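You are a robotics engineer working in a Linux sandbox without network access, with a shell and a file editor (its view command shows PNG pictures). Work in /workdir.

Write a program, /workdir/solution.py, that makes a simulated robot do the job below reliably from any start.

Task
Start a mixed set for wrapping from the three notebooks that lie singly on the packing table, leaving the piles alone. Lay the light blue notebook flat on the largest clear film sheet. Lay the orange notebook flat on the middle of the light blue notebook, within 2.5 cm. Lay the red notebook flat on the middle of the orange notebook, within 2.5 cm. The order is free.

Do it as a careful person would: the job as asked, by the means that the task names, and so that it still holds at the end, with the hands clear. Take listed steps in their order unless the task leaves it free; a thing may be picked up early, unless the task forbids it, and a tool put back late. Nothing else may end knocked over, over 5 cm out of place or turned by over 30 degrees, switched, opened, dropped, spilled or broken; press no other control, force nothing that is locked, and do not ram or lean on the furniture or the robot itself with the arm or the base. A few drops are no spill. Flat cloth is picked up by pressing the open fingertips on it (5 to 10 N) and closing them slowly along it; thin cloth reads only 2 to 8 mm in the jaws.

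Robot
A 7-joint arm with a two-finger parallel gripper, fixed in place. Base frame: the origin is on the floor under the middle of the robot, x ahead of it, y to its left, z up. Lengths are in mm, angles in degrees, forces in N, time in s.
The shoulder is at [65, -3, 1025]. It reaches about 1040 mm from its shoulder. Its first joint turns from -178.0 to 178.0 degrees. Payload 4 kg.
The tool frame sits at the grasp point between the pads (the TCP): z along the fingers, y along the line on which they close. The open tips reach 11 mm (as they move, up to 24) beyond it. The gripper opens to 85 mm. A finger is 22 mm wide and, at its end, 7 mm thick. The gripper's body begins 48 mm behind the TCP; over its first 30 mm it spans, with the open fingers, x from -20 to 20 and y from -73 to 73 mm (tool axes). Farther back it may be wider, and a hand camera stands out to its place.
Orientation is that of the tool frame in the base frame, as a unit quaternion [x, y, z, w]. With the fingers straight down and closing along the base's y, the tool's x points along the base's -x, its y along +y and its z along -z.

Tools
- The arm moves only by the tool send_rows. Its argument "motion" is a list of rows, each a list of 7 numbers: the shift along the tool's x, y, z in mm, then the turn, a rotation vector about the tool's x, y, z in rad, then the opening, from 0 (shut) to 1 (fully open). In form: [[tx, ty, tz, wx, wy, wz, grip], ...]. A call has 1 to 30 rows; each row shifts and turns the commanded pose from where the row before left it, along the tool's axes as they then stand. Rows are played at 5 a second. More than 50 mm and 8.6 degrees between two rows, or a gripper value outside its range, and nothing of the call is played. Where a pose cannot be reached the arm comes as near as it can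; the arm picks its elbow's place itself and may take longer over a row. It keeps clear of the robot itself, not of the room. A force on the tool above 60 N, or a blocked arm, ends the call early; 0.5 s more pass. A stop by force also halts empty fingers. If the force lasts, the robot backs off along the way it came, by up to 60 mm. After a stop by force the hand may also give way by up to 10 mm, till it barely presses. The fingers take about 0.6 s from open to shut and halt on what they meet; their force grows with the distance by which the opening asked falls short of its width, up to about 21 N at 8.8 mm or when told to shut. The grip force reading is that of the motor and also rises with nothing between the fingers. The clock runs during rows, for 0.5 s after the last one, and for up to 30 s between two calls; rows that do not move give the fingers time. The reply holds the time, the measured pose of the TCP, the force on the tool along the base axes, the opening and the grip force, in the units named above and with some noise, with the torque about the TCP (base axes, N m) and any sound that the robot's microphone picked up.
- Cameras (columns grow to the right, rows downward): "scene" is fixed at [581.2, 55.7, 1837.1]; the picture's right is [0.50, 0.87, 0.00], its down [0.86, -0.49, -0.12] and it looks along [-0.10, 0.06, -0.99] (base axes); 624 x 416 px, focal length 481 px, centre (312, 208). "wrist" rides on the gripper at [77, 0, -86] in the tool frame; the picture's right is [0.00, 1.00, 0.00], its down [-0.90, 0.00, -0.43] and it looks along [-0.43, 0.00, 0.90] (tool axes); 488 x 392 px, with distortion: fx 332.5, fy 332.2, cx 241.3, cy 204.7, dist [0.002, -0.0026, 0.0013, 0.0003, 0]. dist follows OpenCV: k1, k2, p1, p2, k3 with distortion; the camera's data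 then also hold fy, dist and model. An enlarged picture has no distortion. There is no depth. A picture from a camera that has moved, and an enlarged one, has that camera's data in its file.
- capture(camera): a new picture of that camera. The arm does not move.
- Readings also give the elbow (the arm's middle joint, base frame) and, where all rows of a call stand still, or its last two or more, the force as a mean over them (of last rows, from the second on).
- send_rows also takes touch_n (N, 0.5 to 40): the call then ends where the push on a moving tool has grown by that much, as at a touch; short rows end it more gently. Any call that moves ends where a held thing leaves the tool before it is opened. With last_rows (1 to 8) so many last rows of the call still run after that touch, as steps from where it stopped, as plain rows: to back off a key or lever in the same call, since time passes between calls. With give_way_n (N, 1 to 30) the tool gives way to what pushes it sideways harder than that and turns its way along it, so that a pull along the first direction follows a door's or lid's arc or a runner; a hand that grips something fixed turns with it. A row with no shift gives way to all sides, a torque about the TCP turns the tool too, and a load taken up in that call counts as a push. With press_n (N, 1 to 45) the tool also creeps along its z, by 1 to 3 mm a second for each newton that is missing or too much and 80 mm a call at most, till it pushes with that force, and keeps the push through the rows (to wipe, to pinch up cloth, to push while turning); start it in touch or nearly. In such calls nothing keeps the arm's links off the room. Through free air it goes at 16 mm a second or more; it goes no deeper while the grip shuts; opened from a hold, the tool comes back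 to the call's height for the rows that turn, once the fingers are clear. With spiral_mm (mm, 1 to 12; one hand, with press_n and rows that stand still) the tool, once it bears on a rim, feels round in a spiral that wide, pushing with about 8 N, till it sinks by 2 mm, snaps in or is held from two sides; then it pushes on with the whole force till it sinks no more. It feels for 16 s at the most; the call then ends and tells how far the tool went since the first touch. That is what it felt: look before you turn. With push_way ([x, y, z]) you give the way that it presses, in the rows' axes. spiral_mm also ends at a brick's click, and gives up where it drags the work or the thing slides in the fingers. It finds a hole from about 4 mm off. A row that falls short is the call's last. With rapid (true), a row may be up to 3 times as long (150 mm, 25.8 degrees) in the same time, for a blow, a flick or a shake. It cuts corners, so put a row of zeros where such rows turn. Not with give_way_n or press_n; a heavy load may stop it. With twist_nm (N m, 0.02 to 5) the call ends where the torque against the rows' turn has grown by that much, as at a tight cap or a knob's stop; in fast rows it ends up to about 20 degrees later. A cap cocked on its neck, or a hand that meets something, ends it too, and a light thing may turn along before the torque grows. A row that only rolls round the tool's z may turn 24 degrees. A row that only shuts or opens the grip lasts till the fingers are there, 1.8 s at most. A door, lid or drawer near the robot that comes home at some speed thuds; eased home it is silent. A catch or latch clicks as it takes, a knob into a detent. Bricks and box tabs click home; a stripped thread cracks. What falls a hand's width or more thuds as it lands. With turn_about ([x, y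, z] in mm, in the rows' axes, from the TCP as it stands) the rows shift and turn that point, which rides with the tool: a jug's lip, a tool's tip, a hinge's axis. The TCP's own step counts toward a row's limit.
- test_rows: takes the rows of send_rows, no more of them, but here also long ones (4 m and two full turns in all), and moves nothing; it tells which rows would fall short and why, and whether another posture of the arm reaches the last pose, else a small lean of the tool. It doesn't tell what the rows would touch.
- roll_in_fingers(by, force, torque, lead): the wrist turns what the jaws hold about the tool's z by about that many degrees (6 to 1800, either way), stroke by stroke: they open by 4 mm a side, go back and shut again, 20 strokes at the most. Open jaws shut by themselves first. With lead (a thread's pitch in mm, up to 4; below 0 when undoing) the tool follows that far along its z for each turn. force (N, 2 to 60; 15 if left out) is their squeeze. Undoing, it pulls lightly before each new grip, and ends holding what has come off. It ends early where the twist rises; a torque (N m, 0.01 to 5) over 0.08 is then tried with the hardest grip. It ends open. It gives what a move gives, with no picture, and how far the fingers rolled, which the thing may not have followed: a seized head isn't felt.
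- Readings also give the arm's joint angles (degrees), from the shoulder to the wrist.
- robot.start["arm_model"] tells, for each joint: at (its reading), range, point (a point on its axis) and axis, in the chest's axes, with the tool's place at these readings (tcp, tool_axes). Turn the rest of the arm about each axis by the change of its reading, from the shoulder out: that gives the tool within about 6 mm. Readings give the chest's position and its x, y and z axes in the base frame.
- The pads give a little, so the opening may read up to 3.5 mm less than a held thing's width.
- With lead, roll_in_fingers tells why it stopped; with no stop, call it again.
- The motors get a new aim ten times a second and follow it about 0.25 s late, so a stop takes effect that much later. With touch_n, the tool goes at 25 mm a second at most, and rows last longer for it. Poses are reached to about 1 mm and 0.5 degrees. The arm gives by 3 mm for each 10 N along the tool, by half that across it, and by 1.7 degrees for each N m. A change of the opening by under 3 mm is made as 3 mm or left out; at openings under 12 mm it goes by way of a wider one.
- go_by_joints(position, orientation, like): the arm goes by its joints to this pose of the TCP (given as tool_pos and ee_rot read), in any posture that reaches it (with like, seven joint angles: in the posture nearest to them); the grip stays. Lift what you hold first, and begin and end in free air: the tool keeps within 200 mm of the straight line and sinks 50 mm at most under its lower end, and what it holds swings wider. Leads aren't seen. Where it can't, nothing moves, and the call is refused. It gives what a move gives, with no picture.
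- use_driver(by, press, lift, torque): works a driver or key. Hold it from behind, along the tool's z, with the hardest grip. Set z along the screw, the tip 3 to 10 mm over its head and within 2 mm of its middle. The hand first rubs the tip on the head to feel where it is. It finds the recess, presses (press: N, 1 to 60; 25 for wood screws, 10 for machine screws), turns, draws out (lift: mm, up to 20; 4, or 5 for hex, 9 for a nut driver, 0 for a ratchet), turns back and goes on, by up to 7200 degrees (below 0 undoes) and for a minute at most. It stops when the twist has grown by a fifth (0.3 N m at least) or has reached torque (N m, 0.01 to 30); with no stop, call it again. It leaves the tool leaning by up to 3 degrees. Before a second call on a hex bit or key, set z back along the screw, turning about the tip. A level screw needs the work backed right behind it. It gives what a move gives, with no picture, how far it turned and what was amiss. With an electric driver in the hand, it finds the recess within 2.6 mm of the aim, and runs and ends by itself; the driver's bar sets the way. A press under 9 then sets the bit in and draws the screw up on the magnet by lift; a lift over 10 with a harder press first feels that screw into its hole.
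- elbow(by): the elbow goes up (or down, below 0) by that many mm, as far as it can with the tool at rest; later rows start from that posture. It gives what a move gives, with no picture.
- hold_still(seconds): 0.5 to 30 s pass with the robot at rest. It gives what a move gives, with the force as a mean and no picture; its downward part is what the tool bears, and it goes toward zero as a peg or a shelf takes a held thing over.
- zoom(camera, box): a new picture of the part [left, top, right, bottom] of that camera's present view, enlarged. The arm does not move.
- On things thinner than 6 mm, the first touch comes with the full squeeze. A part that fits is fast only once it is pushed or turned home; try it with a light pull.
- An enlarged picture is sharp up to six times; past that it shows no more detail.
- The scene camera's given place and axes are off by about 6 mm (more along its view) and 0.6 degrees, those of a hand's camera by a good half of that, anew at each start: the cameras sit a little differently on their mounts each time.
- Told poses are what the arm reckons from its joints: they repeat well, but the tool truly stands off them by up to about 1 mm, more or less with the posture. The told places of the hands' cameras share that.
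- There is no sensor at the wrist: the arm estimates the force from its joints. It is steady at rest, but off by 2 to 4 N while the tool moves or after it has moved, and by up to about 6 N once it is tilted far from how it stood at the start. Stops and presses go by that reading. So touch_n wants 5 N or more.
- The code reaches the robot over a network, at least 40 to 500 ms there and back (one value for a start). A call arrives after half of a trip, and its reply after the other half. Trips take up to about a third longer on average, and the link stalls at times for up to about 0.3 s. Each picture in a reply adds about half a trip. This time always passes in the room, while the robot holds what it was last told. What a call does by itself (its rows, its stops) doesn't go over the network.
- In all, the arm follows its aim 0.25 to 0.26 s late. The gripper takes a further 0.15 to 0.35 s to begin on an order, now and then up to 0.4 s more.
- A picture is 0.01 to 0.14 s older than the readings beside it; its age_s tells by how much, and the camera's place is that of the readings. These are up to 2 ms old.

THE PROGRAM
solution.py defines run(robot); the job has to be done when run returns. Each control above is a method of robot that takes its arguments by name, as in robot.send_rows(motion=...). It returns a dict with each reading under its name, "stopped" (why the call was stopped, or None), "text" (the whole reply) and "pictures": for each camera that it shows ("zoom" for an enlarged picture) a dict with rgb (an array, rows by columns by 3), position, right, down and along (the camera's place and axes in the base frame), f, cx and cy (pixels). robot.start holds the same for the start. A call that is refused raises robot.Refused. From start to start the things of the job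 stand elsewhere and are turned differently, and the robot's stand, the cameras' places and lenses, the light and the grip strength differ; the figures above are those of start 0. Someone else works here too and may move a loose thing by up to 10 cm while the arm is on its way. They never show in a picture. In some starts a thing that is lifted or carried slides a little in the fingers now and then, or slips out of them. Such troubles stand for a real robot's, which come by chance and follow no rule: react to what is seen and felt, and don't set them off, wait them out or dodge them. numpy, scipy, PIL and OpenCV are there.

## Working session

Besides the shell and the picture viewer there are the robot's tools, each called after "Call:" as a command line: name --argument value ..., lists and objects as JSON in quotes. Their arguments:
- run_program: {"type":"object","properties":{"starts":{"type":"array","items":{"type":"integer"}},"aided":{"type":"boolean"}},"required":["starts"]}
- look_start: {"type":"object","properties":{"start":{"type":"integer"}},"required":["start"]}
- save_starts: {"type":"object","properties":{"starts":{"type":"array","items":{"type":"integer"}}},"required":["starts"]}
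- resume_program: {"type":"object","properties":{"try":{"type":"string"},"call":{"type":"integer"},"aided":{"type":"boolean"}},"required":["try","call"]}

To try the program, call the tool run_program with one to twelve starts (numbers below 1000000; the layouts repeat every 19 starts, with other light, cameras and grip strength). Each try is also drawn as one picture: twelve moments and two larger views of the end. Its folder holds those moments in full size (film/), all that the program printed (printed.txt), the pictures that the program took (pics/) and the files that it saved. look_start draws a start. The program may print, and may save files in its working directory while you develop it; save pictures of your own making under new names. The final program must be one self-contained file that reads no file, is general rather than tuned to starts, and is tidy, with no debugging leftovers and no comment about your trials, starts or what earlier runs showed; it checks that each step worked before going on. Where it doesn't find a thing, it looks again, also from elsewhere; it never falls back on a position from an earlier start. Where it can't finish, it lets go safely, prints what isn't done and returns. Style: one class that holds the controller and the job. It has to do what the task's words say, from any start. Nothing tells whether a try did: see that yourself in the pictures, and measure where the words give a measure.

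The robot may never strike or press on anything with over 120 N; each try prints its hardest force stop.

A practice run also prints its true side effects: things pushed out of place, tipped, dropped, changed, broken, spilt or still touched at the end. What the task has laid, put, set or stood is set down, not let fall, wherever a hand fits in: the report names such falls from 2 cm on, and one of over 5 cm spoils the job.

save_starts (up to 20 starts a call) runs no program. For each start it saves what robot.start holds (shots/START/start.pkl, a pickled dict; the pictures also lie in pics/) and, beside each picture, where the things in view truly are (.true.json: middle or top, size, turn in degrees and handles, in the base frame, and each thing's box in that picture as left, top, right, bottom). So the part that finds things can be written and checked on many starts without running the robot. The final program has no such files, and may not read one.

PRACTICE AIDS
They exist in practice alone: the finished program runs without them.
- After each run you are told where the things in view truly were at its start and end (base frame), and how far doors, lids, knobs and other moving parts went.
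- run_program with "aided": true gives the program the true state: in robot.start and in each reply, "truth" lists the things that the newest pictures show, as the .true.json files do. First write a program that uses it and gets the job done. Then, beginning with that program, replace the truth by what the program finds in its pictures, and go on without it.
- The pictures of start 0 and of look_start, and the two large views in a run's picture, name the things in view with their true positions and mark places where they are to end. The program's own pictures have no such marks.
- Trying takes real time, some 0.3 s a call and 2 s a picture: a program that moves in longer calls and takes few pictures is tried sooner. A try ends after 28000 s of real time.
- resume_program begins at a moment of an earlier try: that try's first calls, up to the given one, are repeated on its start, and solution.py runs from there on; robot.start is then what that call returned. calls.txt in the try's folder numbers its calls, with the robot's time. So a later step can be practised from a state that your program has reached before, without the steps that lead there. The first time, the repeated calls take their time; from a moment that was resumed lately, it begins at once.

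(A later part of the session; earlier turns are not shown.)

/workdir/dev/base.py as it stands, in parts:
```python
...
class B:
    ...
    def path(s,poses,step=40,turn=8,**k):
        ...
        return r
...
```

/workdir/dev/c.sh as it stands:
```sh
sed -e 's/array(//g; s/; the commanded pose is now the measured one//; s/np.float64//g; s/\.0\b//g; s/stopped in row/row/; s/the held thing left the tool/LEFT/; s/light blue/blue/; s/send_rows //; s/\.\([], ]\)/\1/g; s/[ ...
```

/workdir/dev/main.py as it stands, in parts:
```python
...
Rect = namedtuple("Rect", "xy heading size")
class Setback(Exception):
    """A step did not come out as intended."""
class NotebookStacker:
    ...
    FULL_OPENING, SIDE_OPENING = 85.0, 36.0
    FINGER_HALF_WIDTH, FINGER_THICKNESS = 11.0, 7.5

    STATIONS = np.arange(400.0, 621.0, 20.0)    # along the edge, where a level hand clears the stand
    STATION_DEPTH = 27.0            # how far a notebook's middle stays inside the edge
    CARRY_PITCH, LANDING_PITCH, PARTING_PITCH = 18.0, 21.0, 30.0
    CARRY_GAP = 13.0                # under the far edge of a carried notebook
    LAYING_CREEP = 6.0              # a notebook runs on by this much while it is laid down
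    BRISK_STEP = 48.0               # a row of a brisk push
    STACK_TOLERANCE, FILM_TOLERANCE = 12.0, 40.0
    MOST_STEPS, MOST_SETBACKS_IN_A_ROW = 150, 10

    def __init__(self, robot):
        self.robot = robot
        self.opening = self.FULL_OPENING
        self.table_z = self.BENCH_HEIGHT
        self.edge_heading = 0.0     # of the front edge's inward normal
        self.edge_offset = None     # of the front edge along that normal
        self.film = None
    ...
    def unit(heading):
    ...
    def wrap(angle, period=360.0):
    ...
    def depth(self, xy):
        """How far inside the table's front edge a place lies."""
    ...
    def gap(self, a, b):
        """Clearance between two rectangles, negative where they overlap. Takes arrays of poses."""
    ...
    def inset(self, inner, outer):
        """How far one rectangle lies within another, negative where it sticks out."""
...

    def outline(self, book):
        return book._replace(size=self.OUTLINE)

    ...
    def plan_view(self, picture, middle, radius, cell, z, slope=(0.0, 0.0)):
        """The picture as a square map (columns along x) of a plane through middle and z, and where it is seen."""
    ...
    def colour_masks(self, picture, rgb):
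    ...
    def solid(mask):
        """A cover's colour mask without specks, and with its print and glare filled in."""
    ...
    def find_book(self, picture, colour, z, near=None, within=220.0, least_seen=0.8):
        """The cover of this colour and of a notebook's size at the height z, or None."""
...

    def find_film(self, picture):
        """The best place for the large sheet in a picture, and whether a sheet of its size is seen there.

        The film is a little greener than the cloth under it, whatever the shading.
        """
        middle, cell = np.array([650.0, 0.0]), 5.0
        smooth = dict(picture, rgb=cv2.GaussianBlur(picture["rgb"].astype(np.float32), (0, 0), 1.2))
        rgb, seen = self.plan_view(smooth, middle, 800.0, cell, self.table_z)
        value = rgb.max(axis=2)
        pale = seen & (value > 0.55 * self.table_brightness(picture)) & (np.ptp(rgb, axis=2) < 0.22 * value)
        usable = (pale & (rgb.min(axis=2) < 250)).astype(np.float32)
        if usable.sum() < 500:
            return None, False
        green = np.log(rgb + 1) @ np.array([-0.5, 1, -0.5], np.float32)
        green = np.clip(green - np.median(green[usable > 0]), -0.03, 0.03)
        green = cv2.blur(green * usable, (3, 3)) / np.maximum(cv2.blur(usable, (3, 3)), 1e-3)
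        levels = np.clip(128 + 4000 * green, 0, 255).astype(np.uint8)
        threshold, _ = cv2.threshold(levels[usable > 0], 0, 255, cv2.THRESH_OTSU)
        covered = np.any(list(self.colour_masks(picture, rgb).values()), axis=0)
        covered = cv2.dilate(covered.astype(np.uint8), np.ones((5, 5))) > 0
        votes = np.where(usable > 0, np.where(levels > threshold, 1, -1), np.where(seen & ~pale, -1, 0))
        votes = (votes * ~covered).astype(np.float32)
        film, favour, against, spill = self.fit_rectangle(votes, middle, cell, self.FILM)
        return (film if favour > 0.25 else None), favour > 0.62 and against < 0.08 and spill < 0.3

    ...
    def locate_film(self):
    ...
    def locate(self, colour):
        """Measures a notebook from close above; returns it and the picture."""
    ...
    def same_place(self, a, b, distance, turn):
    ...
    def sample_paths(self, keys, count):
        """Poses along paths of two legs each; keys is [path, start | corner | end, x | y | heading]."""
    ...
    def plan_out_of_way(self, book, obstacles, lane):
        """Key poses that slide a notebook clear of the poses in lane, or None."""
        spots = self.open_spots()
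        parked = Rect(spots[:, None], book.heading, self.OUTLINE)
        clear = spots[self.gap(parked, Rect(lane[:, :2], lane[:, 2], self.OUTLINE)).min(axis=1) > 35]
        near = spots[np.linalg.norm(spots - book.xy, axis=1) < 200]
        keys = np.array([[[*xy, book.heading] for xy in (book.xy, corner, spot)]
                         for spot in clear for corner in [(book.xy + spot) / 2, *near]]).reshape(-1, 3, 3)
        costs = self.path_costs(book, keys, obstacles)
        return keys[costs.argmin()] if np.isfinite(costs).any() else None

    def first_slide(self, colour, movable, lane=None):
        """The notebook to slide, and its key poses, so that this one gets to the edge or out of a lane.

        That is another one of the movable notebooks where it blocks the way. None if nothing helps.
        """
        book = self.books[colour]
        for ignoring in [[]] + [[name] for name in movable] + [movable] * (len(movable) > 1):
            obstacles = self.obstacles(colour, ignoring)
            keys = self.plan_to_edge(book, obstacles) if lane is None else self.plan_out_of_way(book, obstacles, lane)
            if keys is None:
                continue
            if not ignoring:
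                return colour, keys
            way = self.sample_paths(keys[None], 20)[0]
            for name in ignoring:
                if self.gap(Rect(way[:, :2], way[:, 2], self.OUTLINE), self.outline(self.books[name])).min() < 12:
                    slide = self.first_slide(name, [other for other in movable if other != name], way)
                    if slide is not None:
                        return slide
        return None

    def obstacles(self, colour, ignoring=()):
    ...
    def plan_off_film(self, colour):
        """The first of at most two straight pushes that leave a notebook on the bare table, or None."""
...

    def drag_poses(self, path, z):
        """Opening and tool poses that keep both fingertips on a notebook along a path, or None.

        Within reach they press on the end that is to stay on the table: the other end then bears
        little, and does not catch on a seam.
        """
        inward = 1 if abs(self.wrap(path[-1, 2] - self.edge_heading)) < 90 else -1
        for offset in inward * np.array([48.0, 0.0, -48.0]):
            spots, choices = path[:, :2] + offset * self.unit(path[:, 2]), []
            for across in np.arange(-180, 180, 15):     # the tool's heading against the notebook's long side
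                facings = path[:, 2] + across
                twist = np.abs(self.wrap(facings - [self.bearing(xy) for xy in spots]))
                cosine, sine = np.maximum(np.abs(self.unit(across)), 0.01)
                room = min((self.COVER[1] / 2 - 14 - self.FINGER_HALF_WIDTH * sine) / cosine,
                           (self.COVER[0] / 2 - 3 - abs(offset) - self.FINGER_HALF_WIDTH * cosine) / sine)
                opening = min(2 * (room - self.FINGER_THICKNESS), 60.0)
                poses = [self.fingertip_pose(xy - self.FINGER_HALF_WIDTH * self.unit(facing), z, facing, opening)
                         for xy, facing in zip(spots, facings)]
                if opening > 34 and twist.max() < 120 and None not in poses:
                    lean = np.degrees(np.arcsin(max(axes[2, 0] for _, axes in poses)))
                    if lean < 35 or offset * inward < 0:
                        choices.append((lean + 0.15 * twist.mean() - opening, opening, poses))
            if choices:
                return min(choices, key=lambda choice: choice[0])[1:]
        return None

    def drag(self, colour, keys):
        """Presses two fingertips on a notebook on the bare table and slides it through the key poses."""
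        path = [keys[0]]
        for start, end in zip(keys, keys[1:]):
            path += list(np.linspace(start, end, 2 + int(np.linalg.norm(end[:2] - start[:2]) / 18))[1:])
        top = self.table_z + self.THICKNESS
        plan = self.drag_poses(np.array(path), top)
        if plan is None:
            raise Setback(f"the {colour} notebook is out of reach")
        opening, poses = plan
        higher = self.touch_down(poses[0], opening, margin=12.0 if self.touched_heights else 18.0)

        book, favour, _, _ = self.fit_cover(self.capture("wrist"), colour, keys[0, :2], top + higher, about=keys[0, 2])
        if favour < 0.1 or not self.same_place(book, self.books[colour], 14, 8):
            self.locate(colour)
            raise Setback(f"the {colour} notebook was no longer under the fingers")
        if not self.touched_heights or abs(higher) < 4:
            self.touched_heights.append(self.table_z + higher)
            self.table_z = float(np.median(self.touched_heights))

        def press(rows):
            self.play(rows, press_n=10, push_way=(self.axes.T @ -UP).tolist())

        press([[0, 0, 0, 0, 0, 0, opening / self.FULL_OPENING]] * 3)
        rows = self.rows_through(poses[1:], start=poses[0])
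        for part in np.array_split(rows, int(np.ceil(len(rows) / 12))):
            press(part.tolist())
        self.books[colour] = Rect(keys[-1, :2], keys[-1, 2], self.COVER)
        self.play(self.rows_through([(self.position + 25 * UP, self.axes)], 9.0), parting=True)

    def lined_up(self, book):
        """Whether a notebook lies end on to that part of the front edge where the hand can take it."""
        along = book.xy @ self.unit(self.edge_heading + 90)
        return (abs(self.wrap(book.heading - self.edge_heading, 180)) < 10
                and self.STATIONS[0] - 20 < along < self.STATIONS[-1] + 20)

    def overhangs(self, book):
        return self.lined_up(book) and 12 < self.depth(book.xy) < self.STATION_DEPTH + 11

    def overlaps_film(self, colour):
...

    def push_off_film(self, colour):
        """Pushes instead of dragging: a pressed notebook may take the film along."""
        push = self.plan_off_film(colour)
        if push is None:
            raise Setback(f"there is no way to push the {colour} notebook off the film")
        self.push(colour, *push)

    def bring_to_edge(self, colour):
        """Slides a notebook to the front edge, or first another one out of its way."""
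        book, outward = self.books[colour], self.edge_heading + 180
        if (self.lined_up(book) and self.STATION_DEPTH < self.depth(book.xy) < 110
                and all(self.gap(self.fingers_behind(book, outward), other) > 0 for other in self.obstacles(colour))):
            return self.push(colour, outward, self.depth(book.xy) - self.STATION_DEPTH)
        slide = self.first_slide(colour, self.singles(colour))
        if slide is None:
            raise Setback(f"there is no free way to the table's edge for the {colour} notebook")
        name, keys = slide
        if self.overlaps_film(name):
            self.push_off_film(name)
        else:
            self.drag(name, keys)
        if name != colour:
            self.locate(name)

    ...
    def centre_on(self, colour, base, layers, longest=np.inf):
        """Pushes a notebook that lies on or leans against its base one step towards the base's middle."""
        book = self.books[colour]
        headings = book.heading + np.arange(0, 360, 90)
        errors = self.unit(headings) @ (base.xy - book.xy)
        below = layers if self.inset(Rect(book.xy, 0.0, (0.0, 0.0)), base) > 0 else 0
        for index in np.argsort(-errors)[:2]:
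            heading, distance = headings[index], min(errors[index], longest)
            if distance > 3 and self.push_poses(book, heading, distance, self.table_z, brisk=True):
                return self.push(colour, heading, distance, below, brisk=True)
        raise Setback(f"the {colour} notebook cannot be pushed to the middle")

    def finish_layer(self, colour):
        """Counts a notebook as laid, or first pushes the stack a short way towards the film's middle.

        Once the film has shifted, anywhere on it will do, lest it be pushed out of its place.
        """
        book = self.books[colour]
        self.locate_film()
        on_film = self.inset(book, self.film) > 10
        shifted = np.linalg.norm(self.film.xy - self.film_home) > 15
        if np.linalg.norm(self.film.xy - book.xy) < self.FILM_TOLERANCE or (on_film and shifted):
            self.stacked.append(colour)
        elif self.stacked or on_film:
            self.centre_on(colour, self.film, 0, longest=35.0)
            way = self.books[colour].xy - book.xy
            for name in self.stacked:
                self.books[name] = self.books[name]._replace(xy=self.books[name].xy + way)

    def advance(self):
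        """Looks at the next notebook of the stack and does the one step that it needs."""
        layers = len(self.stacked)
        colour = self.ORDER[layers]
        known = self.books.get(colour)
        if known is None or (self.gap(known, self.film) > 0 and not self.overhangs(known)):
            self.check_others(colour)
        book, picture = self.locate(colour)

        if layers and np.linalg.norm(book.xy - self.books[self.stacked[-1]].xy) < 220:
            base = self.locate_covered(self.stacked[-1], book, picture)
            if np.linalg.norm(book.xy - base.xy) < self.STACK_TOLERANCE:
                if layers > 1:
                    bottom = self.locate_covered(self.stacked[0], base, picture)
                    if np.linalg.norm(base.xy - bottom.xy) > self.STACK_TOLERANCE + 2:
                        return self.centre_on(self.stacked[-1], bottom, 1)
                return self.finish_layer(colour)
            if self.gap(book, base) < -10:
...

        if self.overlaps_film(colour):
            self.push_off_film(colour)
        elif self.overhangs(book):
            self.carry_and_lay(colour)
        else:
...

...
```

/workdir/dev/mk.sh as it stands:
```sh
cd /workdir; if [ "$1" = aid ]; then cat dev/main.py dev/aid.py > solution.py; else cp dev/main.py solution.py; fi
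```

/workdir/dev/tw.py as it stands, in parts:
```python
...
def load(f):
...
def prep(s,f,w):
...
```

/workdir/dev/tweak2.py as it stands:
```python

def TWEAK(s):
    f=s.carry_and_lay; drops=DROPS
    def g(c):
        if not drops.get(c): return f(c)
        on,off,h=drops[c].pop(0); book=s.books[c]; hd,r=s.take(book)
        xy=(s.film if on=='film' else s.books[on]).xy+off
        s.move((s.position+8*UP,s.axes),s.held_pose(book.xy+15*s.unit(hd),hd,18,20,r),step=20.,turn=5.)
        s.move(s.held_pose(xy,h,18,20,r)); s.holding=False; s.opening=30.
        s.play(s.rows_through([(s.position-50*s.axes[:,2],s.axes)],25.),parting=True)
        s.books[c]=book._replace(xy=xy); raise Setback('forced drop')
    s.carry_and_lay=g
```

View /workdir/dev/o.png

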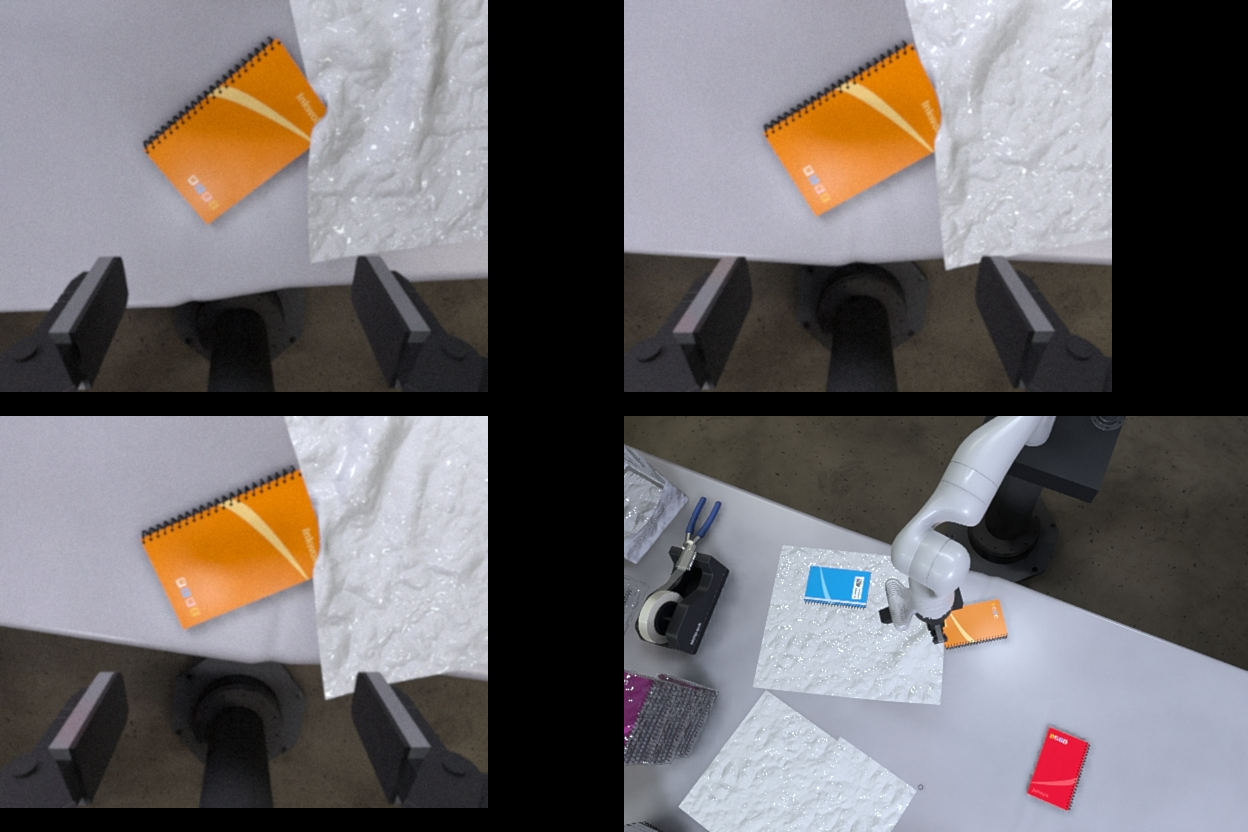

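```bash
cd /workdir && python - <<'E'
s=open('dev/main.py').read()
def rep(a,b):
    global s
    assert s.count(a)==1,a
    s=s.replace(a,b)
rep('''    def outline(self, book):
''','''    def contains(self, rect, xy):
        return self.inset(Rect(xy, 0.0, (0.0, 0.0)), rect) > 0

    def outline(self, book):
''')
rep('''self.inset(Rect(book.xy, 0.0, (0.0, 0.0)), base) > 0 else 0''','''self.contains(base, book.xy) else 0''')
rep('''    def find_film(self, picture):
''','''    def hidden_corners(self, picture, colour):
        """The corners of a notebook on the table at which a close picture does not show its colour."""
        book, radius = self.books[colour], 120
        rgb, seen = self.plan_view(picture, book.xy, radius, 1.0, self.table_z + self.THICKNESS)
        shown = self.solid(self.colour_masks(picture, rgb)[colour]) | ~seen
        sides = self.unit(book.heading + np.array([0, 90])) * (np.array(self.COVER)[:, None] / 2 - 7)
        corners = np.round(np.array([[1, 1], [1, -1], [-1, 1], [-1, -1]]) @ sides).astype(int)
        return [book.xy + (x, y) for x, y in corners if not shown[radius + y, radius + x]]

    def find_film(self, picture):
''')
rep('''        """Key poses that slide a notebook clear of the poses in lane, or None."""''','''        """Key poses that slide a notebook clear of the rectangles in lane, or None."""''')
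rep('''        clear = spots[self.gap(parked, Rect(lane[:, :2], lane[:, 2], self.OUTLINE)).min(axis=1) > 35]
''','''        clear = spots[self.gap(parked, lane).min(axis=1) > 35]
''')
rep('''            way = self.sample_paths(keys[None], 20)[0]
            for name in ignoring:
                if self.gap(Rect(way[:, :2], way[:, 2], self.OUTLINE), self.outline(self.books[name])).min() < 12:
''','''            poses = self.sample_paths(keys[None], 20)[0]
            way = Rect(poses[:, :2], poses[:, 2], self.OUTLINE)
            for name in ignoring:
                if self.gap(way, self.outline(self.books[name])).min() < 12:
''')
rep('''    def drag_poses(self, path, z):
        """Opening and tool poses that keep both fingertips on a notebook along a path, or None.

        Within reach they press on the end that is to stay on the table: the other end then bears
        little, and does not catch on a seam.
        """
        inward = 1 if abs(self.wrap(path[-1, 2] - self.edge_heading)) < 90 else -1
        for offset in inward * np.array([48.0, 0.0, -48.0]):
''','''    def drag_poses(self, path, z, pressed_end):
        """Opening and tool poses that keep both fingertips on a notebook along a path, or None.

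        Within reach they press on the end that finally points along the heading pressed_end.
        """
        side = 1 if abs(self.wrap(path[-1, 2] - pressed_end)) < 90 else -1
        for offset in side * np.array([48.0, 0.0, -48.0]):
''')
rep('''offset * inward < 0''','''offset * side < 0''')
rep('''    def drag(self, colour, keys):
''','''    def drag(self, colour, keys, pressed_end):
''')
rep('''self.drag_poses(np.array(path), top)''','''self.drag_poses(np.array(path), top, pressed_end)''')
rep('''    def push_off_film(self, colour):
        """Pushes instead of dragging: a pressed notebook may take the film along."""
        push = self.plan_off_film(colour)
        if push is None:
            raise Setback(f"there is no way to push the {colour} notebook off the film")
        self.push(colour, *push)
''','''    def clear_from_film(self, colour):
        """Pushes a notebook off the film, or draws it out if it has slid under the film's rim.

        Dragging would take along a film that lies under the notebook; pushing, one that lies over it.
        """
        self.locate_film()
        book, picture = self.locate(colour)
        film, at_rim = self.film, not self.contains(self.film, book.xy)
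        if not self.overlaps_film(colour):
            return None
        if at_rim and any(self.contains(film, corner) for corner in self.hidden_corners(picture, colour)):
            return self.draw_from_under_film(colour)
        push = self.plan_off_film(colour)
        if push is None:
            raise Setback(f"there is no way to push the {colour} notebook off the film")
        heading, distance = push
        if at_rim and distance > self.SHORT_PUSH:
            self.push(colour, heading, self.SHORT_PUSH)
            expected, distance = self.books[colour], distance - self.SHORT_PUSH
            self.locate_film()
            book, _ = self.locate(colour)
            if (self.film.xy - film.xy) @ self.unit(heading) > 8:
                return self.draw_from_under_film(colour)
            if not self.same_place(book, expected, 15, 10):
                return None
        return self.push(colour, heading, distance)

    def draw_from_under_film(self, colour):
        book = self.books[colour]
        keys = self.plan_out_of_way(book, self.obstacles(colour), self.film)
        if keys is None:
            raise Setback(f"there is no way to draw the {colour} notebook from under the film")
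        free_end = min(book.heading, book.heading + 180,
                       key=lambda end: self.inset(Rect(book.xy + 48 * self.unit(end), 0.0, (0.0, 0.0)), self.film))
        self.drag(colour, keys, free_end)
''')
rep('''            self.push_off_film(name)
        else:
            self.drag(name, keys)
''','''            self.clear_from_film(name)
        else:
            self.drag(name, keys, self.edge_heading)    # the unloaded outer end passes over any seam
''')
rep('''            self.push_off_film(colour)
''','''            self.clear_from_film(colour)
''')
rep('''longest=35.0''','''longest=self.SHORT_PUSH''')
rep('''    BRISK_STEP = 48.0               # a row of a brisk push
''','''    BRISK_STEP = 48.0               # a row of a brisk push
    SHORT_PUSH = 30.0               # little enough for the film to come along without harm
''')
# a point's depth within a rectangle serves both uses
rep('''    def contains(self, rect, xy):
        return self.inset(Rect(xy, 0.0, (0.0, 0.0)), rect) > 0
''','''    def point_inset(self, xy, outer):
        return self.inset(Rect(xy, 0.0, (0.0, 0.0)), outer)
''')
rep('''self.contains(base, book.xy) else 0''','''self.point_inset(book.xy, base) > 0 else 0''')
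rep('''not self.contains(self.film, book.xy)''','''self.point_inset(book.xy, self.film) < 0''')
rep('''any(self.contains(film, corner) for''','''any(self.point_inset(corner, film) > -10 for''')
rep('''self.inset(Rect(book.xy + 48 * self.unit(end), 0.0, (0.0, 0.0)), self.film))''','''self.point_inset(book.xy + 48 * self.unit(end), self.film))''')
open('dev/main.py','w').write(s)
E
awk 'length>120{print FILENAME": "FNR": "length}' dev/main.py
cat > dev/hid.py <<'E'
import sys; sys.path.insert(0,'dev')
from tw import *
from multiprocessing import Pool
def one(d):
    s=NotebookStacker(R); s.table_z=760; n=0; v=[]
    for f in sorted(glob.glob(d+'/pics/*_wrist.png'))[1:60]:
        p=load(f)
        if abs(p['right'][2])<.3 and 960<p['position'][2]<1100:
            pic=prep(s,f,85); sight=s.axes@[-.24,0,.97]; hit=(p['position']+300*sight)[:2]
            for c in s.ORDER:
                b=s.find_book(pic,c,767.2,hit,120.,least_seen=.5)
                if b is not None and np.linalg.norm(b.xy-hit)<45:
                    s.books[c]=b; n+=1; h=s.hidden_corners(pic,c)
                    if h: v.append((f[-13:-10],c[0],len(h)))
    return d[5:],n,v
with Pool(4) as p:
    for r in p.map(one,sorted(glob.glob('runs/02[67]_*')+glob.glob('runs/032_*'))): print(*r)
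E
python dev/hid.py
```

```text
026_start76 23 []
026_start77 13 []
026_start78 15 []
026_start79 14 []
026_start80 13 []
026_start81 15 []
026_start83 13 []
026_start90 13 []
026_start91 11 []
026_start92 17 []
026_start93 26 []
026_start94 21 []
027_start101 12 []
027_start103 12 []
027_start104 12 []
027_start105 14 []
027_start106 10 []
027_start107 14 []
027_start108 26 []
027_start111 15 [('065', 'l', 1)]
032_start120 15 [('051', 'l', 1), ('066', 'l', 1), ('081', 'l', 1)]
032_start121 17 []
032_start122 18 []
032_start123 26 [('141', 'o', 1), ('157', 'o', 1), ('173', 'o', 1), ('189', 'o', 1), ('216', 'o', 3), ('227', 'o', 1), ('243', 'o', 3), ('254', 'o', 2)]
032_start126 16 []
032_start129 15 []
```

```bash
cd /workdir && cat > dev/hid2.py <<'E'
import sys; sys.path.insert(0,'dev')
from tw import *
s=NotebookStacker(R); s.table_z=760; ims=[]
for f,c in (('027_start111/pics/065','light blue'),('032_start120/pics/051','light blue'),('032_start120/pics/066','light blue'),('032_start123/pics/141','orange')):
    f='runs/'+f+'_wrist.png'; pic=prep(s,f,85); hit=(pic['position']+300*s.axes@[-.24,0,.97])[:2]
    b=s.books[c]=s.find_book(pic,c,767.2,hit,120.,least_seen=.5)
    rgb,seen=s.plan_view(pic,b.xy,120,1.,767.2); m=s.solid(s.colour_masks(pic,rgb)[c])
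    im=rgb.astype(np.uint8)[...,::-1].copy(); cv2.drawContours(im,cv2.findContours(m.astype(np.uint8),0,1)[0],-1,(0,255,0),1)
    cv2.polylines(im,[np.array([120+a*s.unit(b.heading)+d*s.unit(b.heading+90) for a,d in((73,44.5),(73,-44.5),(-73,-44.5),(-73,44.5))]).astype(np.int32)],True,(0,0,255))
    for h in s.hidden_corners(pic,c): cv2.circle(im,tuple((h-b.xy+120).astype(int)),2,(255,0,255),-1)
    ims.append(cv2.resize(im,None,fx=1.4,fy=1.4))
cv2.imwrite('dev/o.png',np.hstack(ims))
E
python dev/hid2.py
```

```text
(no output)
```

View /workdir/dev/o.png

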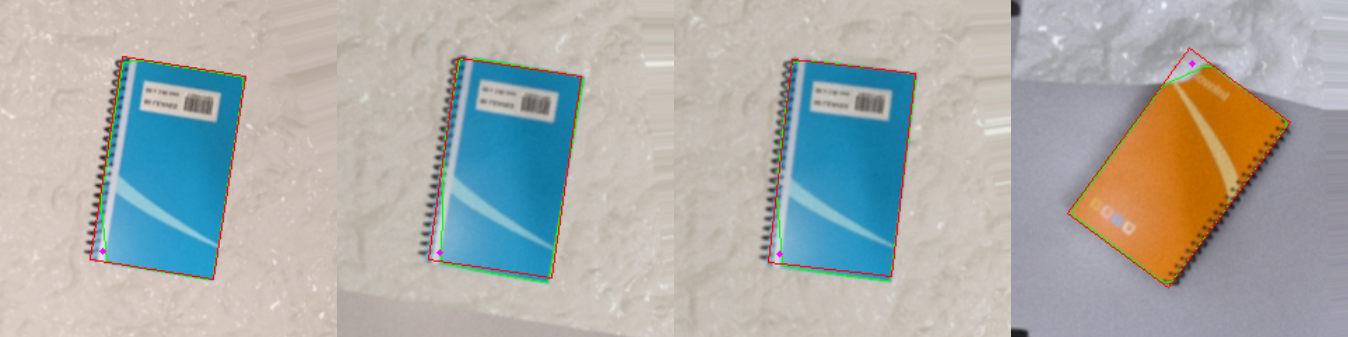

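```bash
cd /workdir && python - <<'E'
s=open('dev/main.py').read()
a='''        sides = self.unit(book.heading + np.array([0, 90])) * (np.array(self.COVER)[:, None] / 2 - 7)
'''
b='''        sides = self.unit(book.heading + np.array([0, 90])) * (np.array(self.COVER) / 2 - (6, 10.5))[:, None]
'''
assert a in s; open('dev/main.py','w').write(s.replace(a,b))
E
python dev/hid.py | grep -v '\[\]'; sed -n 109,117p runs/032_start123/calls.txt; sh dev/mk.sh aid
```

```text
032_start123 26 [('141', 'o', 1), ('157', 'o', 1), ('173', 'o', 1), ('189', 'o', 1), ('216', 'o', 3), ('227', 'o', 2), ('243', 'o', 3), ('254', 'o', 2)]
109 178.7 s send_rows
110 180.5 s send_rows
111 183.7 s send_rows
112 184.7 s send_rows
113 187.6 s send_rows
114 187.7 s capture
115 189.0 s send_rows
116 189.2 s capture
117 191.5 s send_rows
```

Call:
resume_program --try "032_start123" --call 114 --aided true

```text
start 123: the program ran to its end; ended at 448 s after 160 calls; force stops 0; side effects: none; picture: runs/033_start123/film.png
truly, at the start (base frame, mm): light blue notebook middle [665.0, 63.0, 763.0], turned -113.0 degrees; wrapping film middle [725.0, -258.0, 760.0], its own corners [[522.0, -78.0, 760.0], [587.0, -492.0, 760.0], [928.0, -438.0, 760.0], [863.0, -24.0, 760.0]], 100% lying open; orange notebook middle [726.0, 214.0, 764.0], turned -90.0 degrees; red notebook middle [842.0, 328.0, 764.0], turned -90.0 degrees; cover of the light blue notebook middle [664.0, 59.0, 767.0], turned to -0.0 degrees (shut 0.0, open 170.0)
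truly, at the end (base frame, mm): light blue notebook middle [720.0, -294.0, 764.0], turned -172.0 degrees; wrapping film middle [728.0, -266.0, 760.0], its own corners [[532.0, -78.0, 760.0], [583.0, -495.0, 760.0], [925.0, -453.0, 760.0], [872.0, -36.0, 760.0]], 100% lying open; orange notebook middle [721.0, -291.0, 771.0], turned -171.0 degrees; red notebook middle [720.0, -289.0, 778.0], turned -171.0 degrees
truly, parts that move: cover of the light blue notebook turns from 0 (shut) to 170 (open) degrees: -0 at the start, -0 to -0 on the way, -0 at the end; tape roll turns from 0 (shut) to 360 (open) degrees: -0 at the start, -0 to -0 on the way, -0 at the end
setback: the notebook left the fingers
The notebooks are stacked on the film.
```

```bash
cd /workdir && sh dev/c.sh runs/033_start123/log.txt | cut -c1-110 | sed -n 18,40p; echo; sh dev/c.sh runs/031_start106/log.txt | cut -c1-110 | sed -n 17,40p; sh dev/mk.sh aid; printf '\ndef TWEAK(s): s.hidden_corners=lambda *a: []; s.FILM_TOLERANCE=200.; s.MOST_STEPS=4\n' >> solution.py
```

```text
267 locate_film 733 -267 97 728 -266 761
270 locate orange 658 -13 126 658 -14 764 -144 0
272 locate_film 733 -267 97 728 -266 761
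276 locate orange 658 -13 126 658 -14 764 -144 0
283 touch_down 760.4 lean 0 w 46
288 drag orange 658 -13 126 661 90 126 661 90 126 46 760.4
293 locate orange 663 85 126 663 85 764 -144 0
300 touch_down 760.5 lean 0 w 46
308 drag orange 663 85 126 585 243 153 508 400 180 46 760.5
312 locate orange 511 398 -1 511 399 764 -91 0
321 take -1 34 7.2 101.7 87.7 30.7 99.3 80.7 58.4 -90.9
323 STOP row 13: LEFT 657.5 41.9 824.6 0 1.4 -0.4 1.3
330 locate orange 700 24 135 699 25 764 -135 0
336 touch_down 760.5 lean 0 w 46
345 drag orange 700 24 135 571 300 169 508 400 180 46 760.5
348 locate orange 514 394 12 513 396 764 -78 0
353 touch_down 760.2 lean 0 w 46
358 drag orange 514 394 12 511 417 6 508 440 0 46 760.5
360 locate orange 509 440 0 509 440 764 -90 0
369 take 0 36 7.2 101.4 87.9 30.9 93.2 79.2 59.5 -85.1
375 sight_landing 721 -294 36 -> 720 -294 31 720 -294 764 -172 0
377 in hand 1 -0 66 expected z 67 yaw 0 7.2
385 lay 719 -288 -82 21 70.3 27.9 67.8 42.6 55.7 -30.7

194 locate orange 638 411 0 641 416 764 -90 0
199 touch_down 759.8 lean 11 w 42
206 drag orange 638 411 0 503 360 0 410 400 0 42 759.7
210 locate orange 478 375 0 479 379 764 -90 0
217 touch_down 759.6 lean 0 w 46
221 drag orange 478 375 0 444 388 0 410 400 0 46 759.6
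225 locate orange 477 375 0 479 379 764 -90 0
230 touch_down 759.6 lean 0 w 46
234 drag orange 477 375 0 443 387 0 410 400 0 46 759.6
238 locate orange 412 400 0 416 404 764 -90 0
247 take 0 36 7.2 98.7 83.1 7.9 101.1 83.2 81.8 -93.1
249 STOP row 9: LEFT 528.2 161.4 826.8 0 0.1 0.5 -1
256 locate orange 589 178 155 593 181 764 -115 0
262 touch_down 759.7 lean 0 w 46
269 drag orange 589 178 155 500 289 168 410 400 180 46 759.6
272 locate orange 419 400 175 422 404 764 -95 0
282 take -5 28 7.2 100.3 83 11.1 94.6 75.2 79.8 -84.9
288 sight_landing 624 -270 28 -> 626 -270 25 624 -270 764 9 0
290 in hand 3 -0 72 expected z 73 yaw 0 7.2
298 lay 625 -264 -81 24.5 61.7 20.8 91.2 57.3 52.2 -50.4
302 locate orange 624 -265 99 629 -265 771 -171 0
302 locate_covered blue 624 -265 99 625 -270 764 9 0
304 locate_film 624 -267 98.5 625 -261 760
309 locate red 601 521 0 604 526 764 -90 0
```

Call:
resume_program --try "032_start123" --call 114 --aided true

```text
start 123: the program ran to its end; ended at 282 s after 63 calls; force stops 0; side effects: none; picture: runs/034_start123/film.png
truly, at the start (base frame, mm): light blue notebook middle [665.0, 63.0, 763.0], turned -113.0 degrees; wrapping film middle [725.0, -258.0, 760.0], its own corners [[522.0, -78.0, 760.0], [587.0, -492.0, 760.0], [928.0, -438.0, 760.0], [863.0, -24.0, 760.0]], 100% lying open; orange notebook middle [726.0, 214.0, 764.0], turned -90.0 degrees; red notebook middle [842.0, 328.0, 764.0], turned -90.0 degrees; cover of the light blue notebook middle [664.0, 59.0, 767.0], turned to -0.0 degrees (shut 0.0, open 170.0)
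truly, at the end (base frame, mm): light blue notebook middle [658.0, -311.0, 764.0], turned -169.0 degrees; wrapping film middle [723.0, -240.0, 761.0], its own corners [[515.0, -67.0, 760.0], [595.0, -479.0, 760.0], [933.0, -412.0, 760.0], [847.0, 0.0, 760.0]], 100% lying open; orange notebook middle [508.0, 459.0, 764.0], turned -89.0 degrees; red notebook middle [842.0, 328.0, 764.0], turned -90.0 degrees
truly, parts that move: cover of the light blue notebook turns from 0 (shut) to 170 (open) degrees: -0 at the start, -0 to -0 on the way, -0 at the end; tape roll turns from 0 (shut) to 360 (open) degrees: -0 at the start, -0 to -0 on the way, -0 at the end
Not laid in place: orange, red
```

```bash
cd /workdir && sh dev/c.sh runs/034_start123/log.txt | cut -c1-110
```

```text
192 locate_edge 0 481
198 locate_film 733 -267 97 728 -267 762
201 locate orange 659 -14 126 658 -14 764 -144 0
204 locate red 844 327 0 842 328 764 -90 0
209 locate blue 658 -332 97 658 -331 764 -173 0
212 locate_film 733 -267 97 728 -267 762
215 locate orange 658 -14 126 658 -14 764 -144 0
218 locate_film 733 -267 97 728 -267 762
222 locate orange 659 -14 126 658 -14 764 -144 0
228 touch_down 761.6 lean 0 w 50
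232 push orange 126 30
236 locate_film 726 -239 102 723 -240 761
239 locate orange 643 14 124 643 14 764 -147 0
245 touch_down 760.4 lean 0 w 46
250 drag orange 643 14 124 631 90 124 631 90 124 46 760.4
254 locate orange 634 86 124 634 87 764 -147 0
261 touch_down 760.3 lean 0 w 46
269 drag orange 634 86 124 571 243 152 508 400 180 46 760.4
272 locate orange 531 398 20 529 399 764 -71 0
278 touch_down 760.6 lean 0 w 46
282 drag orange 531 398 20 519 429 10 508 460 0 46 760.4
```

```bash
cd /workdir; python - <<'E'
s=open('dev/main.py').read()
def rep(a,b):
    global s
    assert s.count(a)==1,a
    s=s.replace(a,b)
rep('''    def lined_up(self, book):
        """Whether a notebook lies end on to that part of the front edge where the hand can take it."""
        along = book.xy @ self.unit(self.edge_heading + 90)
        return (abs(self.wrap(book.heading - self.edge_heading, 180)) < 10
                and self.STATIONS[0] - 20 < along < self.STATIONS[-1] + 20)

    def overhangs(self, book):
        return self.lined_up(book) and 12 < self.depth(book.xy) < self.STATION_DEPTH + 11
''','''    def lined_up(self, book, slack):
        """Whether a notebook lies end on to that part of the front edge where the hand can take it."""
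        along = book.xy @ self.unit(self.edge_heading + 90)
        return (abs(self.wrap(book.heading - self.edge_heading, 180)) < 10
                and self.STATIONS[0] - slack < along < self.STATIONS[-1] + slack)

    def overhangs(self, book):
        return self.lined_up(book, 20) and 12 < self.depth(book.xy) < self.STATION_DEPTH + 11
''')
rep('''        if (self.lined_up(book) and self.STATION_DEPTH < self.depth(book.xy) < 110
''','''        if (self.lined_up(book, 50) and self.STATION_DEPTH + 11 <= self.depth(book.xy) < 110
''')
open('dev/main.py','w').write(s)
E
tail -3 runs/024_start44/solution.py 2>/dev/null; ls runs/024_start44; sh dev/c.sh runs/024_start44/log.txt | grep -v touch_down | cut -c1-100 | head -70; python dev/ps.py 0 19 2 | tail -5
```

```text
        s.books[c]=book._replace(xy=xy); raise Setback('forced drop')
    s.carry_and_lay=g
DROPS={'light blue':[('orange',(-50,25),-30),('orange',(5,5),-25)],'orange':[('film',(-40,215),-75)],'red':[('orange',(-20,150),-81)]}
calls.txt
film
film.png
log.txt
pics
printed.txt
solution.py
10 locate_edge 0 389
15 locate_film 630 -160 99 625 -158 760
20 locate orange 689 273 0 685 273 764 -90 0
23 locate red 657 607 0 655 607 764 -90 0
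26 locate blue 467 364 110 461 360 763 20 0
42 drag blue 467 364 110 509 360 127 416 460 180 46 759.5
46 locate blue 423 459 -1 421 454 763 90 0
56 take -1 32 7.2 103.2 84.3 17.4 88.5 74.9 74.8 -78.2
58 STOP row 7: LEFT 588.2 327 826.2 0 0.1 -2.1 -1.2
68 locate blue 711 298 160 707 293 770 71 0
82 push blue 160 180
86 locate blue 536 347 154 533 342 770 64 0
99 drag blue 536 347 154 476 403 167 416 460 180 46 759.5
103 locate blue 423 456 -2 422 449 763 88 0
112 take -2 30 7.2 102.2 84.3 16.2 86.6 73.7 76.6 -76.9
124 locate orange 519 332 172 517 331 764 -97 0
127 locate blue 670 294 158 666 289 767 69 3
146 drag blue 670 294 158 719 420 164 416 480 180 42 760.4
149 locate blue 422 481 0 420 475 763 90 0
159 take -0 32 7.2 103.2 84.9 18.1 85 74.7 74.8 -75.5
166 in hand -7 -0 64 expected z 66 yaw 0 7.2
174 lay 630 -160 -81 34.1 64.8 20.7 82.8 45.9 61.1 -46
178 locate blue 631 -162 98 624 -164 764 9 0
181 locate_film 628 -161 100 623 -162 760
185 locate orange 520 331 172 517 331 764 -97 0
199 drag orange 520 331 172 468 376 176 416 420 180 46 759.5
203 locate orange 417 421 0 415 420 764 -90 0
212 take -0 36 7.2 99.6 83.1 10.7 96 80.8 79.7 -87.2
223 locate orange 586 68 105 585 67 764 -165 0
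238 push orange 105 70
243 locate orange 568 138 105 567 137 764 -165 0
260 drag orange 568 138 105 492 269 142 416 400 180 46 759.5
263 locate orange 421 397 -1 419 397 764 -91 0
273 take -1 33 7.2 101.1 83.2 12.3 100 79.7 77.3 -90.6
278 sight_landing 631 -162 33 -> 632 -162 33 624 -164 764 9 0
281 in hand -0 -0 66 expected z 65 yaw 0 7.2
289 lay 632 -162 -82 31.3 63.8 16.4 81.9 49.2 64.1 -47.3
293 locate orange 633 -164 98 632 -164 771 -172 0
293 locate_covered blue 633 -164 98 624 -164 764 8 0
297 locate_film 631 -165 99 623 -162 760
302 locate red 657 607 0 655 607 764 -90 0
318 drag red 657 607 0 537 544 0 416 480 0 25 759.5
323 locate red 482 513 -1 479 512 764 -90 0
335 push red 180 66
338 locate red 417 512 0 415 511 764 -90 0
349 take 0 36 7.2 100.6 85.1 15 79.4 77.3 77.9 -71.7
361 locate red 614 3 98 614 2 764 -171 0
361 locate_covered orange 631 -161 98 632 -164 771 -172 0
373 push red 368 90
376 locate red 705 15 98 704 14 764 -172 0
376 locate_covered orange 632 -161 97 632 -164 771 -172 0
390 push red 98 140
396 locate red 687 158 98 687 157 764 -172 0
414 drag red 687 158 98 552 309 139 416 460 180 46 759.5
418 locate red 425 467 176 424 467 764 -93 0
428 take -4 27 7.2 103.1 85.1 18.3 83.4 71.3 75.9 -73.3
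434 sight_landing 632 -161 27 -> 636 -165 27 632 -164 771 -172 0
436 in hand -1 1 69 expected z 70 yaw 0 7.2
444 lay 636 -165 -83 32.7 64.7 21.2 79.1 43.8 64.2 -42.4
449 locate red 636 -169 98 636 -170 778 -172 0
449 locate_covered orange 635 -162 98 632 -164 771 -172 0
449 locate_covered blue 635 -172 98 625 -163 763 8 0
452 locate_film 631 -165 99 623 -162 760multiprocessing.pool.RemoteTraceback: 
"""
Traceback (most recent call last):
  File "/workdir/dev/ps.py", line 51, in one
    with contextlib.redirect_stdout(o): s.run()
                                        ~~~~~^^
  File "/workdir/dev/main.py", line 991, in run
    self.advance()
    ~~~~~~~~~~~~^^
  File "/workdir/dev/main.py", line 962, in advance
    self.bring_to_edge(colour)
    ~~~~~~~~~~~~~~~~~~^^^^^^^^
  File "/workdir/dev/main.py", line 794, in bring_to_edge
    self.drag(name, keys, self.edge_heading)    # the unloaded outer end passes over any seam
    ~~~~~~~~~^^^^^^^^^^^^^^^^^^^^^^^^^^^^^^^
TypeError: Sim.drag() takes 3 positional arguments but 4 were given
"""

The above exception was the direct cause of the following exception:

Traceback (most recent call last):
  File "/workdir/dev/ps.py", line 55, in <module>
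    with Pool() as p: res=p.map(one,range(a,b),1)
                          ~~~~~^^^^^^^^^^^^^^^^^^
TypeError: Sim.drag() takes 3 positional arguments but 4 were given
```

```bash
cd /workdir && cat dev/ps.py; sed -n '/def advance/,/def withdraw/p' runs/024_start44/solution.py | tail -22
```

```text
import sys,json,time,io,contextlib,numpy as np
sys.path.insert(0,'dev'); from main import *
from multiprocessing import Pool
np.set_printoptions(precision=0,suppress=True,linewidth=200)
class R:
    start={'tool_pos':[0,0,0],'ee_rot':[0,1,0,0]}
    class Refused(Exception): pass
class Sim(NotebookStacker):
    def __init__(s,film,books,rng,slip):
        super().__init__(R); s.film=film; s.books=books; s.edge_offset=film.xy[0]-240.7; s.ev=[]; s.rng=rng; s.slip=slip; s.warn=[]
    def withdraw(s): pass
    def locate_film(s): pass
    def check_others(s,c): pass
    def locate(s,c): return s.books[c],None
    def locate_covered(s,c,u,p): return s.books[c]
    def drag(s,c,keys):
        path=[keys[0]]
        for a,b in zip(keys,keys[1:]): path+=list(np.linspace(a,b,2+int(np.linalg.norm(b[:2]-a[:2])/18))[1:])
        if s.drag_poses(np.array(path),767) is None: s.ev.append(('unreach',c,keys.round().tolist())); raise Setback('reach')
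        s.ev.append(('drag',c,keys.round().astype(int).tolist())); s.books[c]=Rect(keys[-1,:2]+s.rng.normal(0,2,2),keys[-1,2]+s.rng.normal(0,1),s.COVER)
    def push(s,c,h,d,l=0,brisk=False):
        b=s.books[c]
        if s.push_poses(b,h,d,760+7*l,brisk) is None: s.ev.append(('unreach push',c)); raise Setback('reach')
        s.ev.append(('push',c,round(h),round(d)))
        for n,o in s.books.items():
            if n!=c and not brisk:
                if s.gap(s.fingers_behind(b,h),o)<-2: s.warn.append('fingers on '+n)
                g=s.gap(Rect(b.xy+np.linspace(0,d,20)[:,None]*s.unit(h),b.heading,s.COVER),o)
                if g.min()<min(-3,g[0]-1): s.warn.append('bump '+n)
        s.books[c]=b._replace(xy=b.xy+d*s.unit(h)+s.rng.normal(0,2,2))
    def carry_and_lay(s,c):
        b=s.books[c]; base=s.books[s.stacked[-1]] if s.stacked else s.film; h=s.laying_heading(base)
        if s.rng.random()<s.slip:
            P=np.array([[*b.xy,0],[*(b.xy+120*s.unit(-25)),-20],[*(base.xy-175*s.unit(h)),h],[*base.xy,h]]); t=s.rng.uniform(.3,3)
            p=np.array([np.interp(t,range(4),P[:,k]) for k in range(3)]); p[:2]+=s.rng.uniform(10,50)*s.unit(p[2])+s.rng.normal(0,10,2)
            s.books[c]=Rect(p[:2],p[2]+s.rng.normal(0,8),s.COVER); s.ev.append(('slip',c,p.round().tolist())); raise Setback('slip')
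        s.ev.append(('lay',c)); s.books[c]=Rect(base.xy,h,s.COVER)
def layout(i):
    T={t['name']:t for t in json.load(open(f'shots/{i}/pics/000_scene.true.json'))['things']}
    return Rect(np.array(T['wrapping film']['centre'][:2],float),99.,(420.,345.)),{c:Rect(np.array(T[c+' notebook']['centre'][:2],float),T[c+' notebook']['yaw']+90.,(146.,89.)) for c in Sim.ORDER}
def one(seed):
    rng=np.random.default_rng(seed); film,books=layout(seed%19); g=NotebookStacker(R); g.edge_offset=film.xy[0]-240.7
    for c in books: books[c]=books[c]._replace(xy=books[c].xy+rng.normal(0,3,2))
    if seed>=19:
        c=rng.choice(Sim.ORDER)
        for _ in range(100):
            n=books[c]._replace(xy=books[c].xy+rng.uniform(40,100)*g.unit(rng.uniform(0,360)))
            if g.depth(n.xy)>60 and all(g.gap(n,o)>5 for k,o in books.items() if k!=c) and (g.gap(n,film)>0 or rng.random()<.3): books[c]=n; break
    init={c:(b.xy.round(),round(b.heading)) for c,b in books.items()}
    s=Sim(film,books,rng,0.3 if seed>=19 else 0); o=io.StringIO(); t=time.time()
    with contextlib.redirect_stdout(o): s.run()
    return seed,len(s.stacked)==3,s.ev,s.warn,init,o.getvalue().splitlines()[-2:],time.time()-t,film.xy
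if __name__=='__main__':
    a,b=int(sys.argv[1]),int(sys.argv[2])
    with Pool() as p: res=p.map(one,range(a,b),1)
    print('ok',sum(r[1] for r in res),'of',len(res),'max steps',max(len(r[2]) for r in res),'max t',round(max(r[6] for r in res)),'warn',sum(bool(r[3]) for r in res))
    n=0
    for r in res:
        if (not r[1] or r[3] or len(r[2])>30) and n<int(sys.argv[3]): n+=1; print(r[0],r[1],r[3],r[7],r[4],list(dict.fromkeys(map(str,r[2])))[-3:],r[5][0][:60] if not r[1] else '')
                if layers > 1:
                    bottom = self.locate_covered(self.stacked[0], base, picture)
                    if np.linalg.norm(base.xy - bottom.xy) > self.STACK_TOLERANCE + 2:
                        return self.centre_on(self.stacked[-1], bottom, 1)
                return self.finish_layer(colour)
            if self.gap(book, base) < -10:
                return self.centre_on(colour, base, layers)
        if not layers and self.inset(book, self.film) > 10:
            return self.finish_layer(colour)

        rests_on_another = any(self.gap(book, self.books[name]) < -10 for name in self.singles(colour))
        if rests_on_another or self.gap(self.outline(book), self.film) < -8:
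            push = self.plan_off_film(colour)
            if push is None:
                raise Setback(f"there is no way to push the {colour} notebook free")
            self.push(colour, *push)
        elif self.overhangs(book):
            self.carry_and_lay(colour)
        else:
            self.bring_to_edge(colour)

    def withdraw(self):
```

```bash
cd /workdir && python - <<'E'
s=open('dev/ps.py').read()
s=s.replace("def drag(s,c,keys):","def hidden_corners(s,p,c): return [s.film.xy] if s.rng.random()<.3 else []\n    def drag(s,c,keys,e):").replace("s.drag_poses(np.array(path),767)","s.drag_poses(np.array(path),767,e)").replace("s.film=film;","s.film=film; s.film_home=film.xy;")
open('dev/ps.py','w').write(s)
E
timeout 560 python dev/ps.py 0 150 5 | cut -c1-600
sh dev/mk.sh aid; cat dev/tweak2.py >> solution.py; echo "DROPS={'light blue':[('orange',(-35,20),-30),('orange',(25,-30),-35)],'orange':[('red',(-45,25),-20)],'red':[('orange',(-25,95),-81)]}" >> solution.py
```

```text
ok 149 of 150 max steps 18 max t 5 warn 0
105 False [] [ 675. -208.] {'light blue': (array([704., 123.]), -57), 'orange': (array([562., 411.]), 0), 'red': (array([526., 669.]), 0)} ["('drag', 'orange', [[554, 538, 0], [508, 509, 0], [461, 480, 0]])", "('lay', 'orange')", "('unreach push', 'red')"] setback: reach
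```

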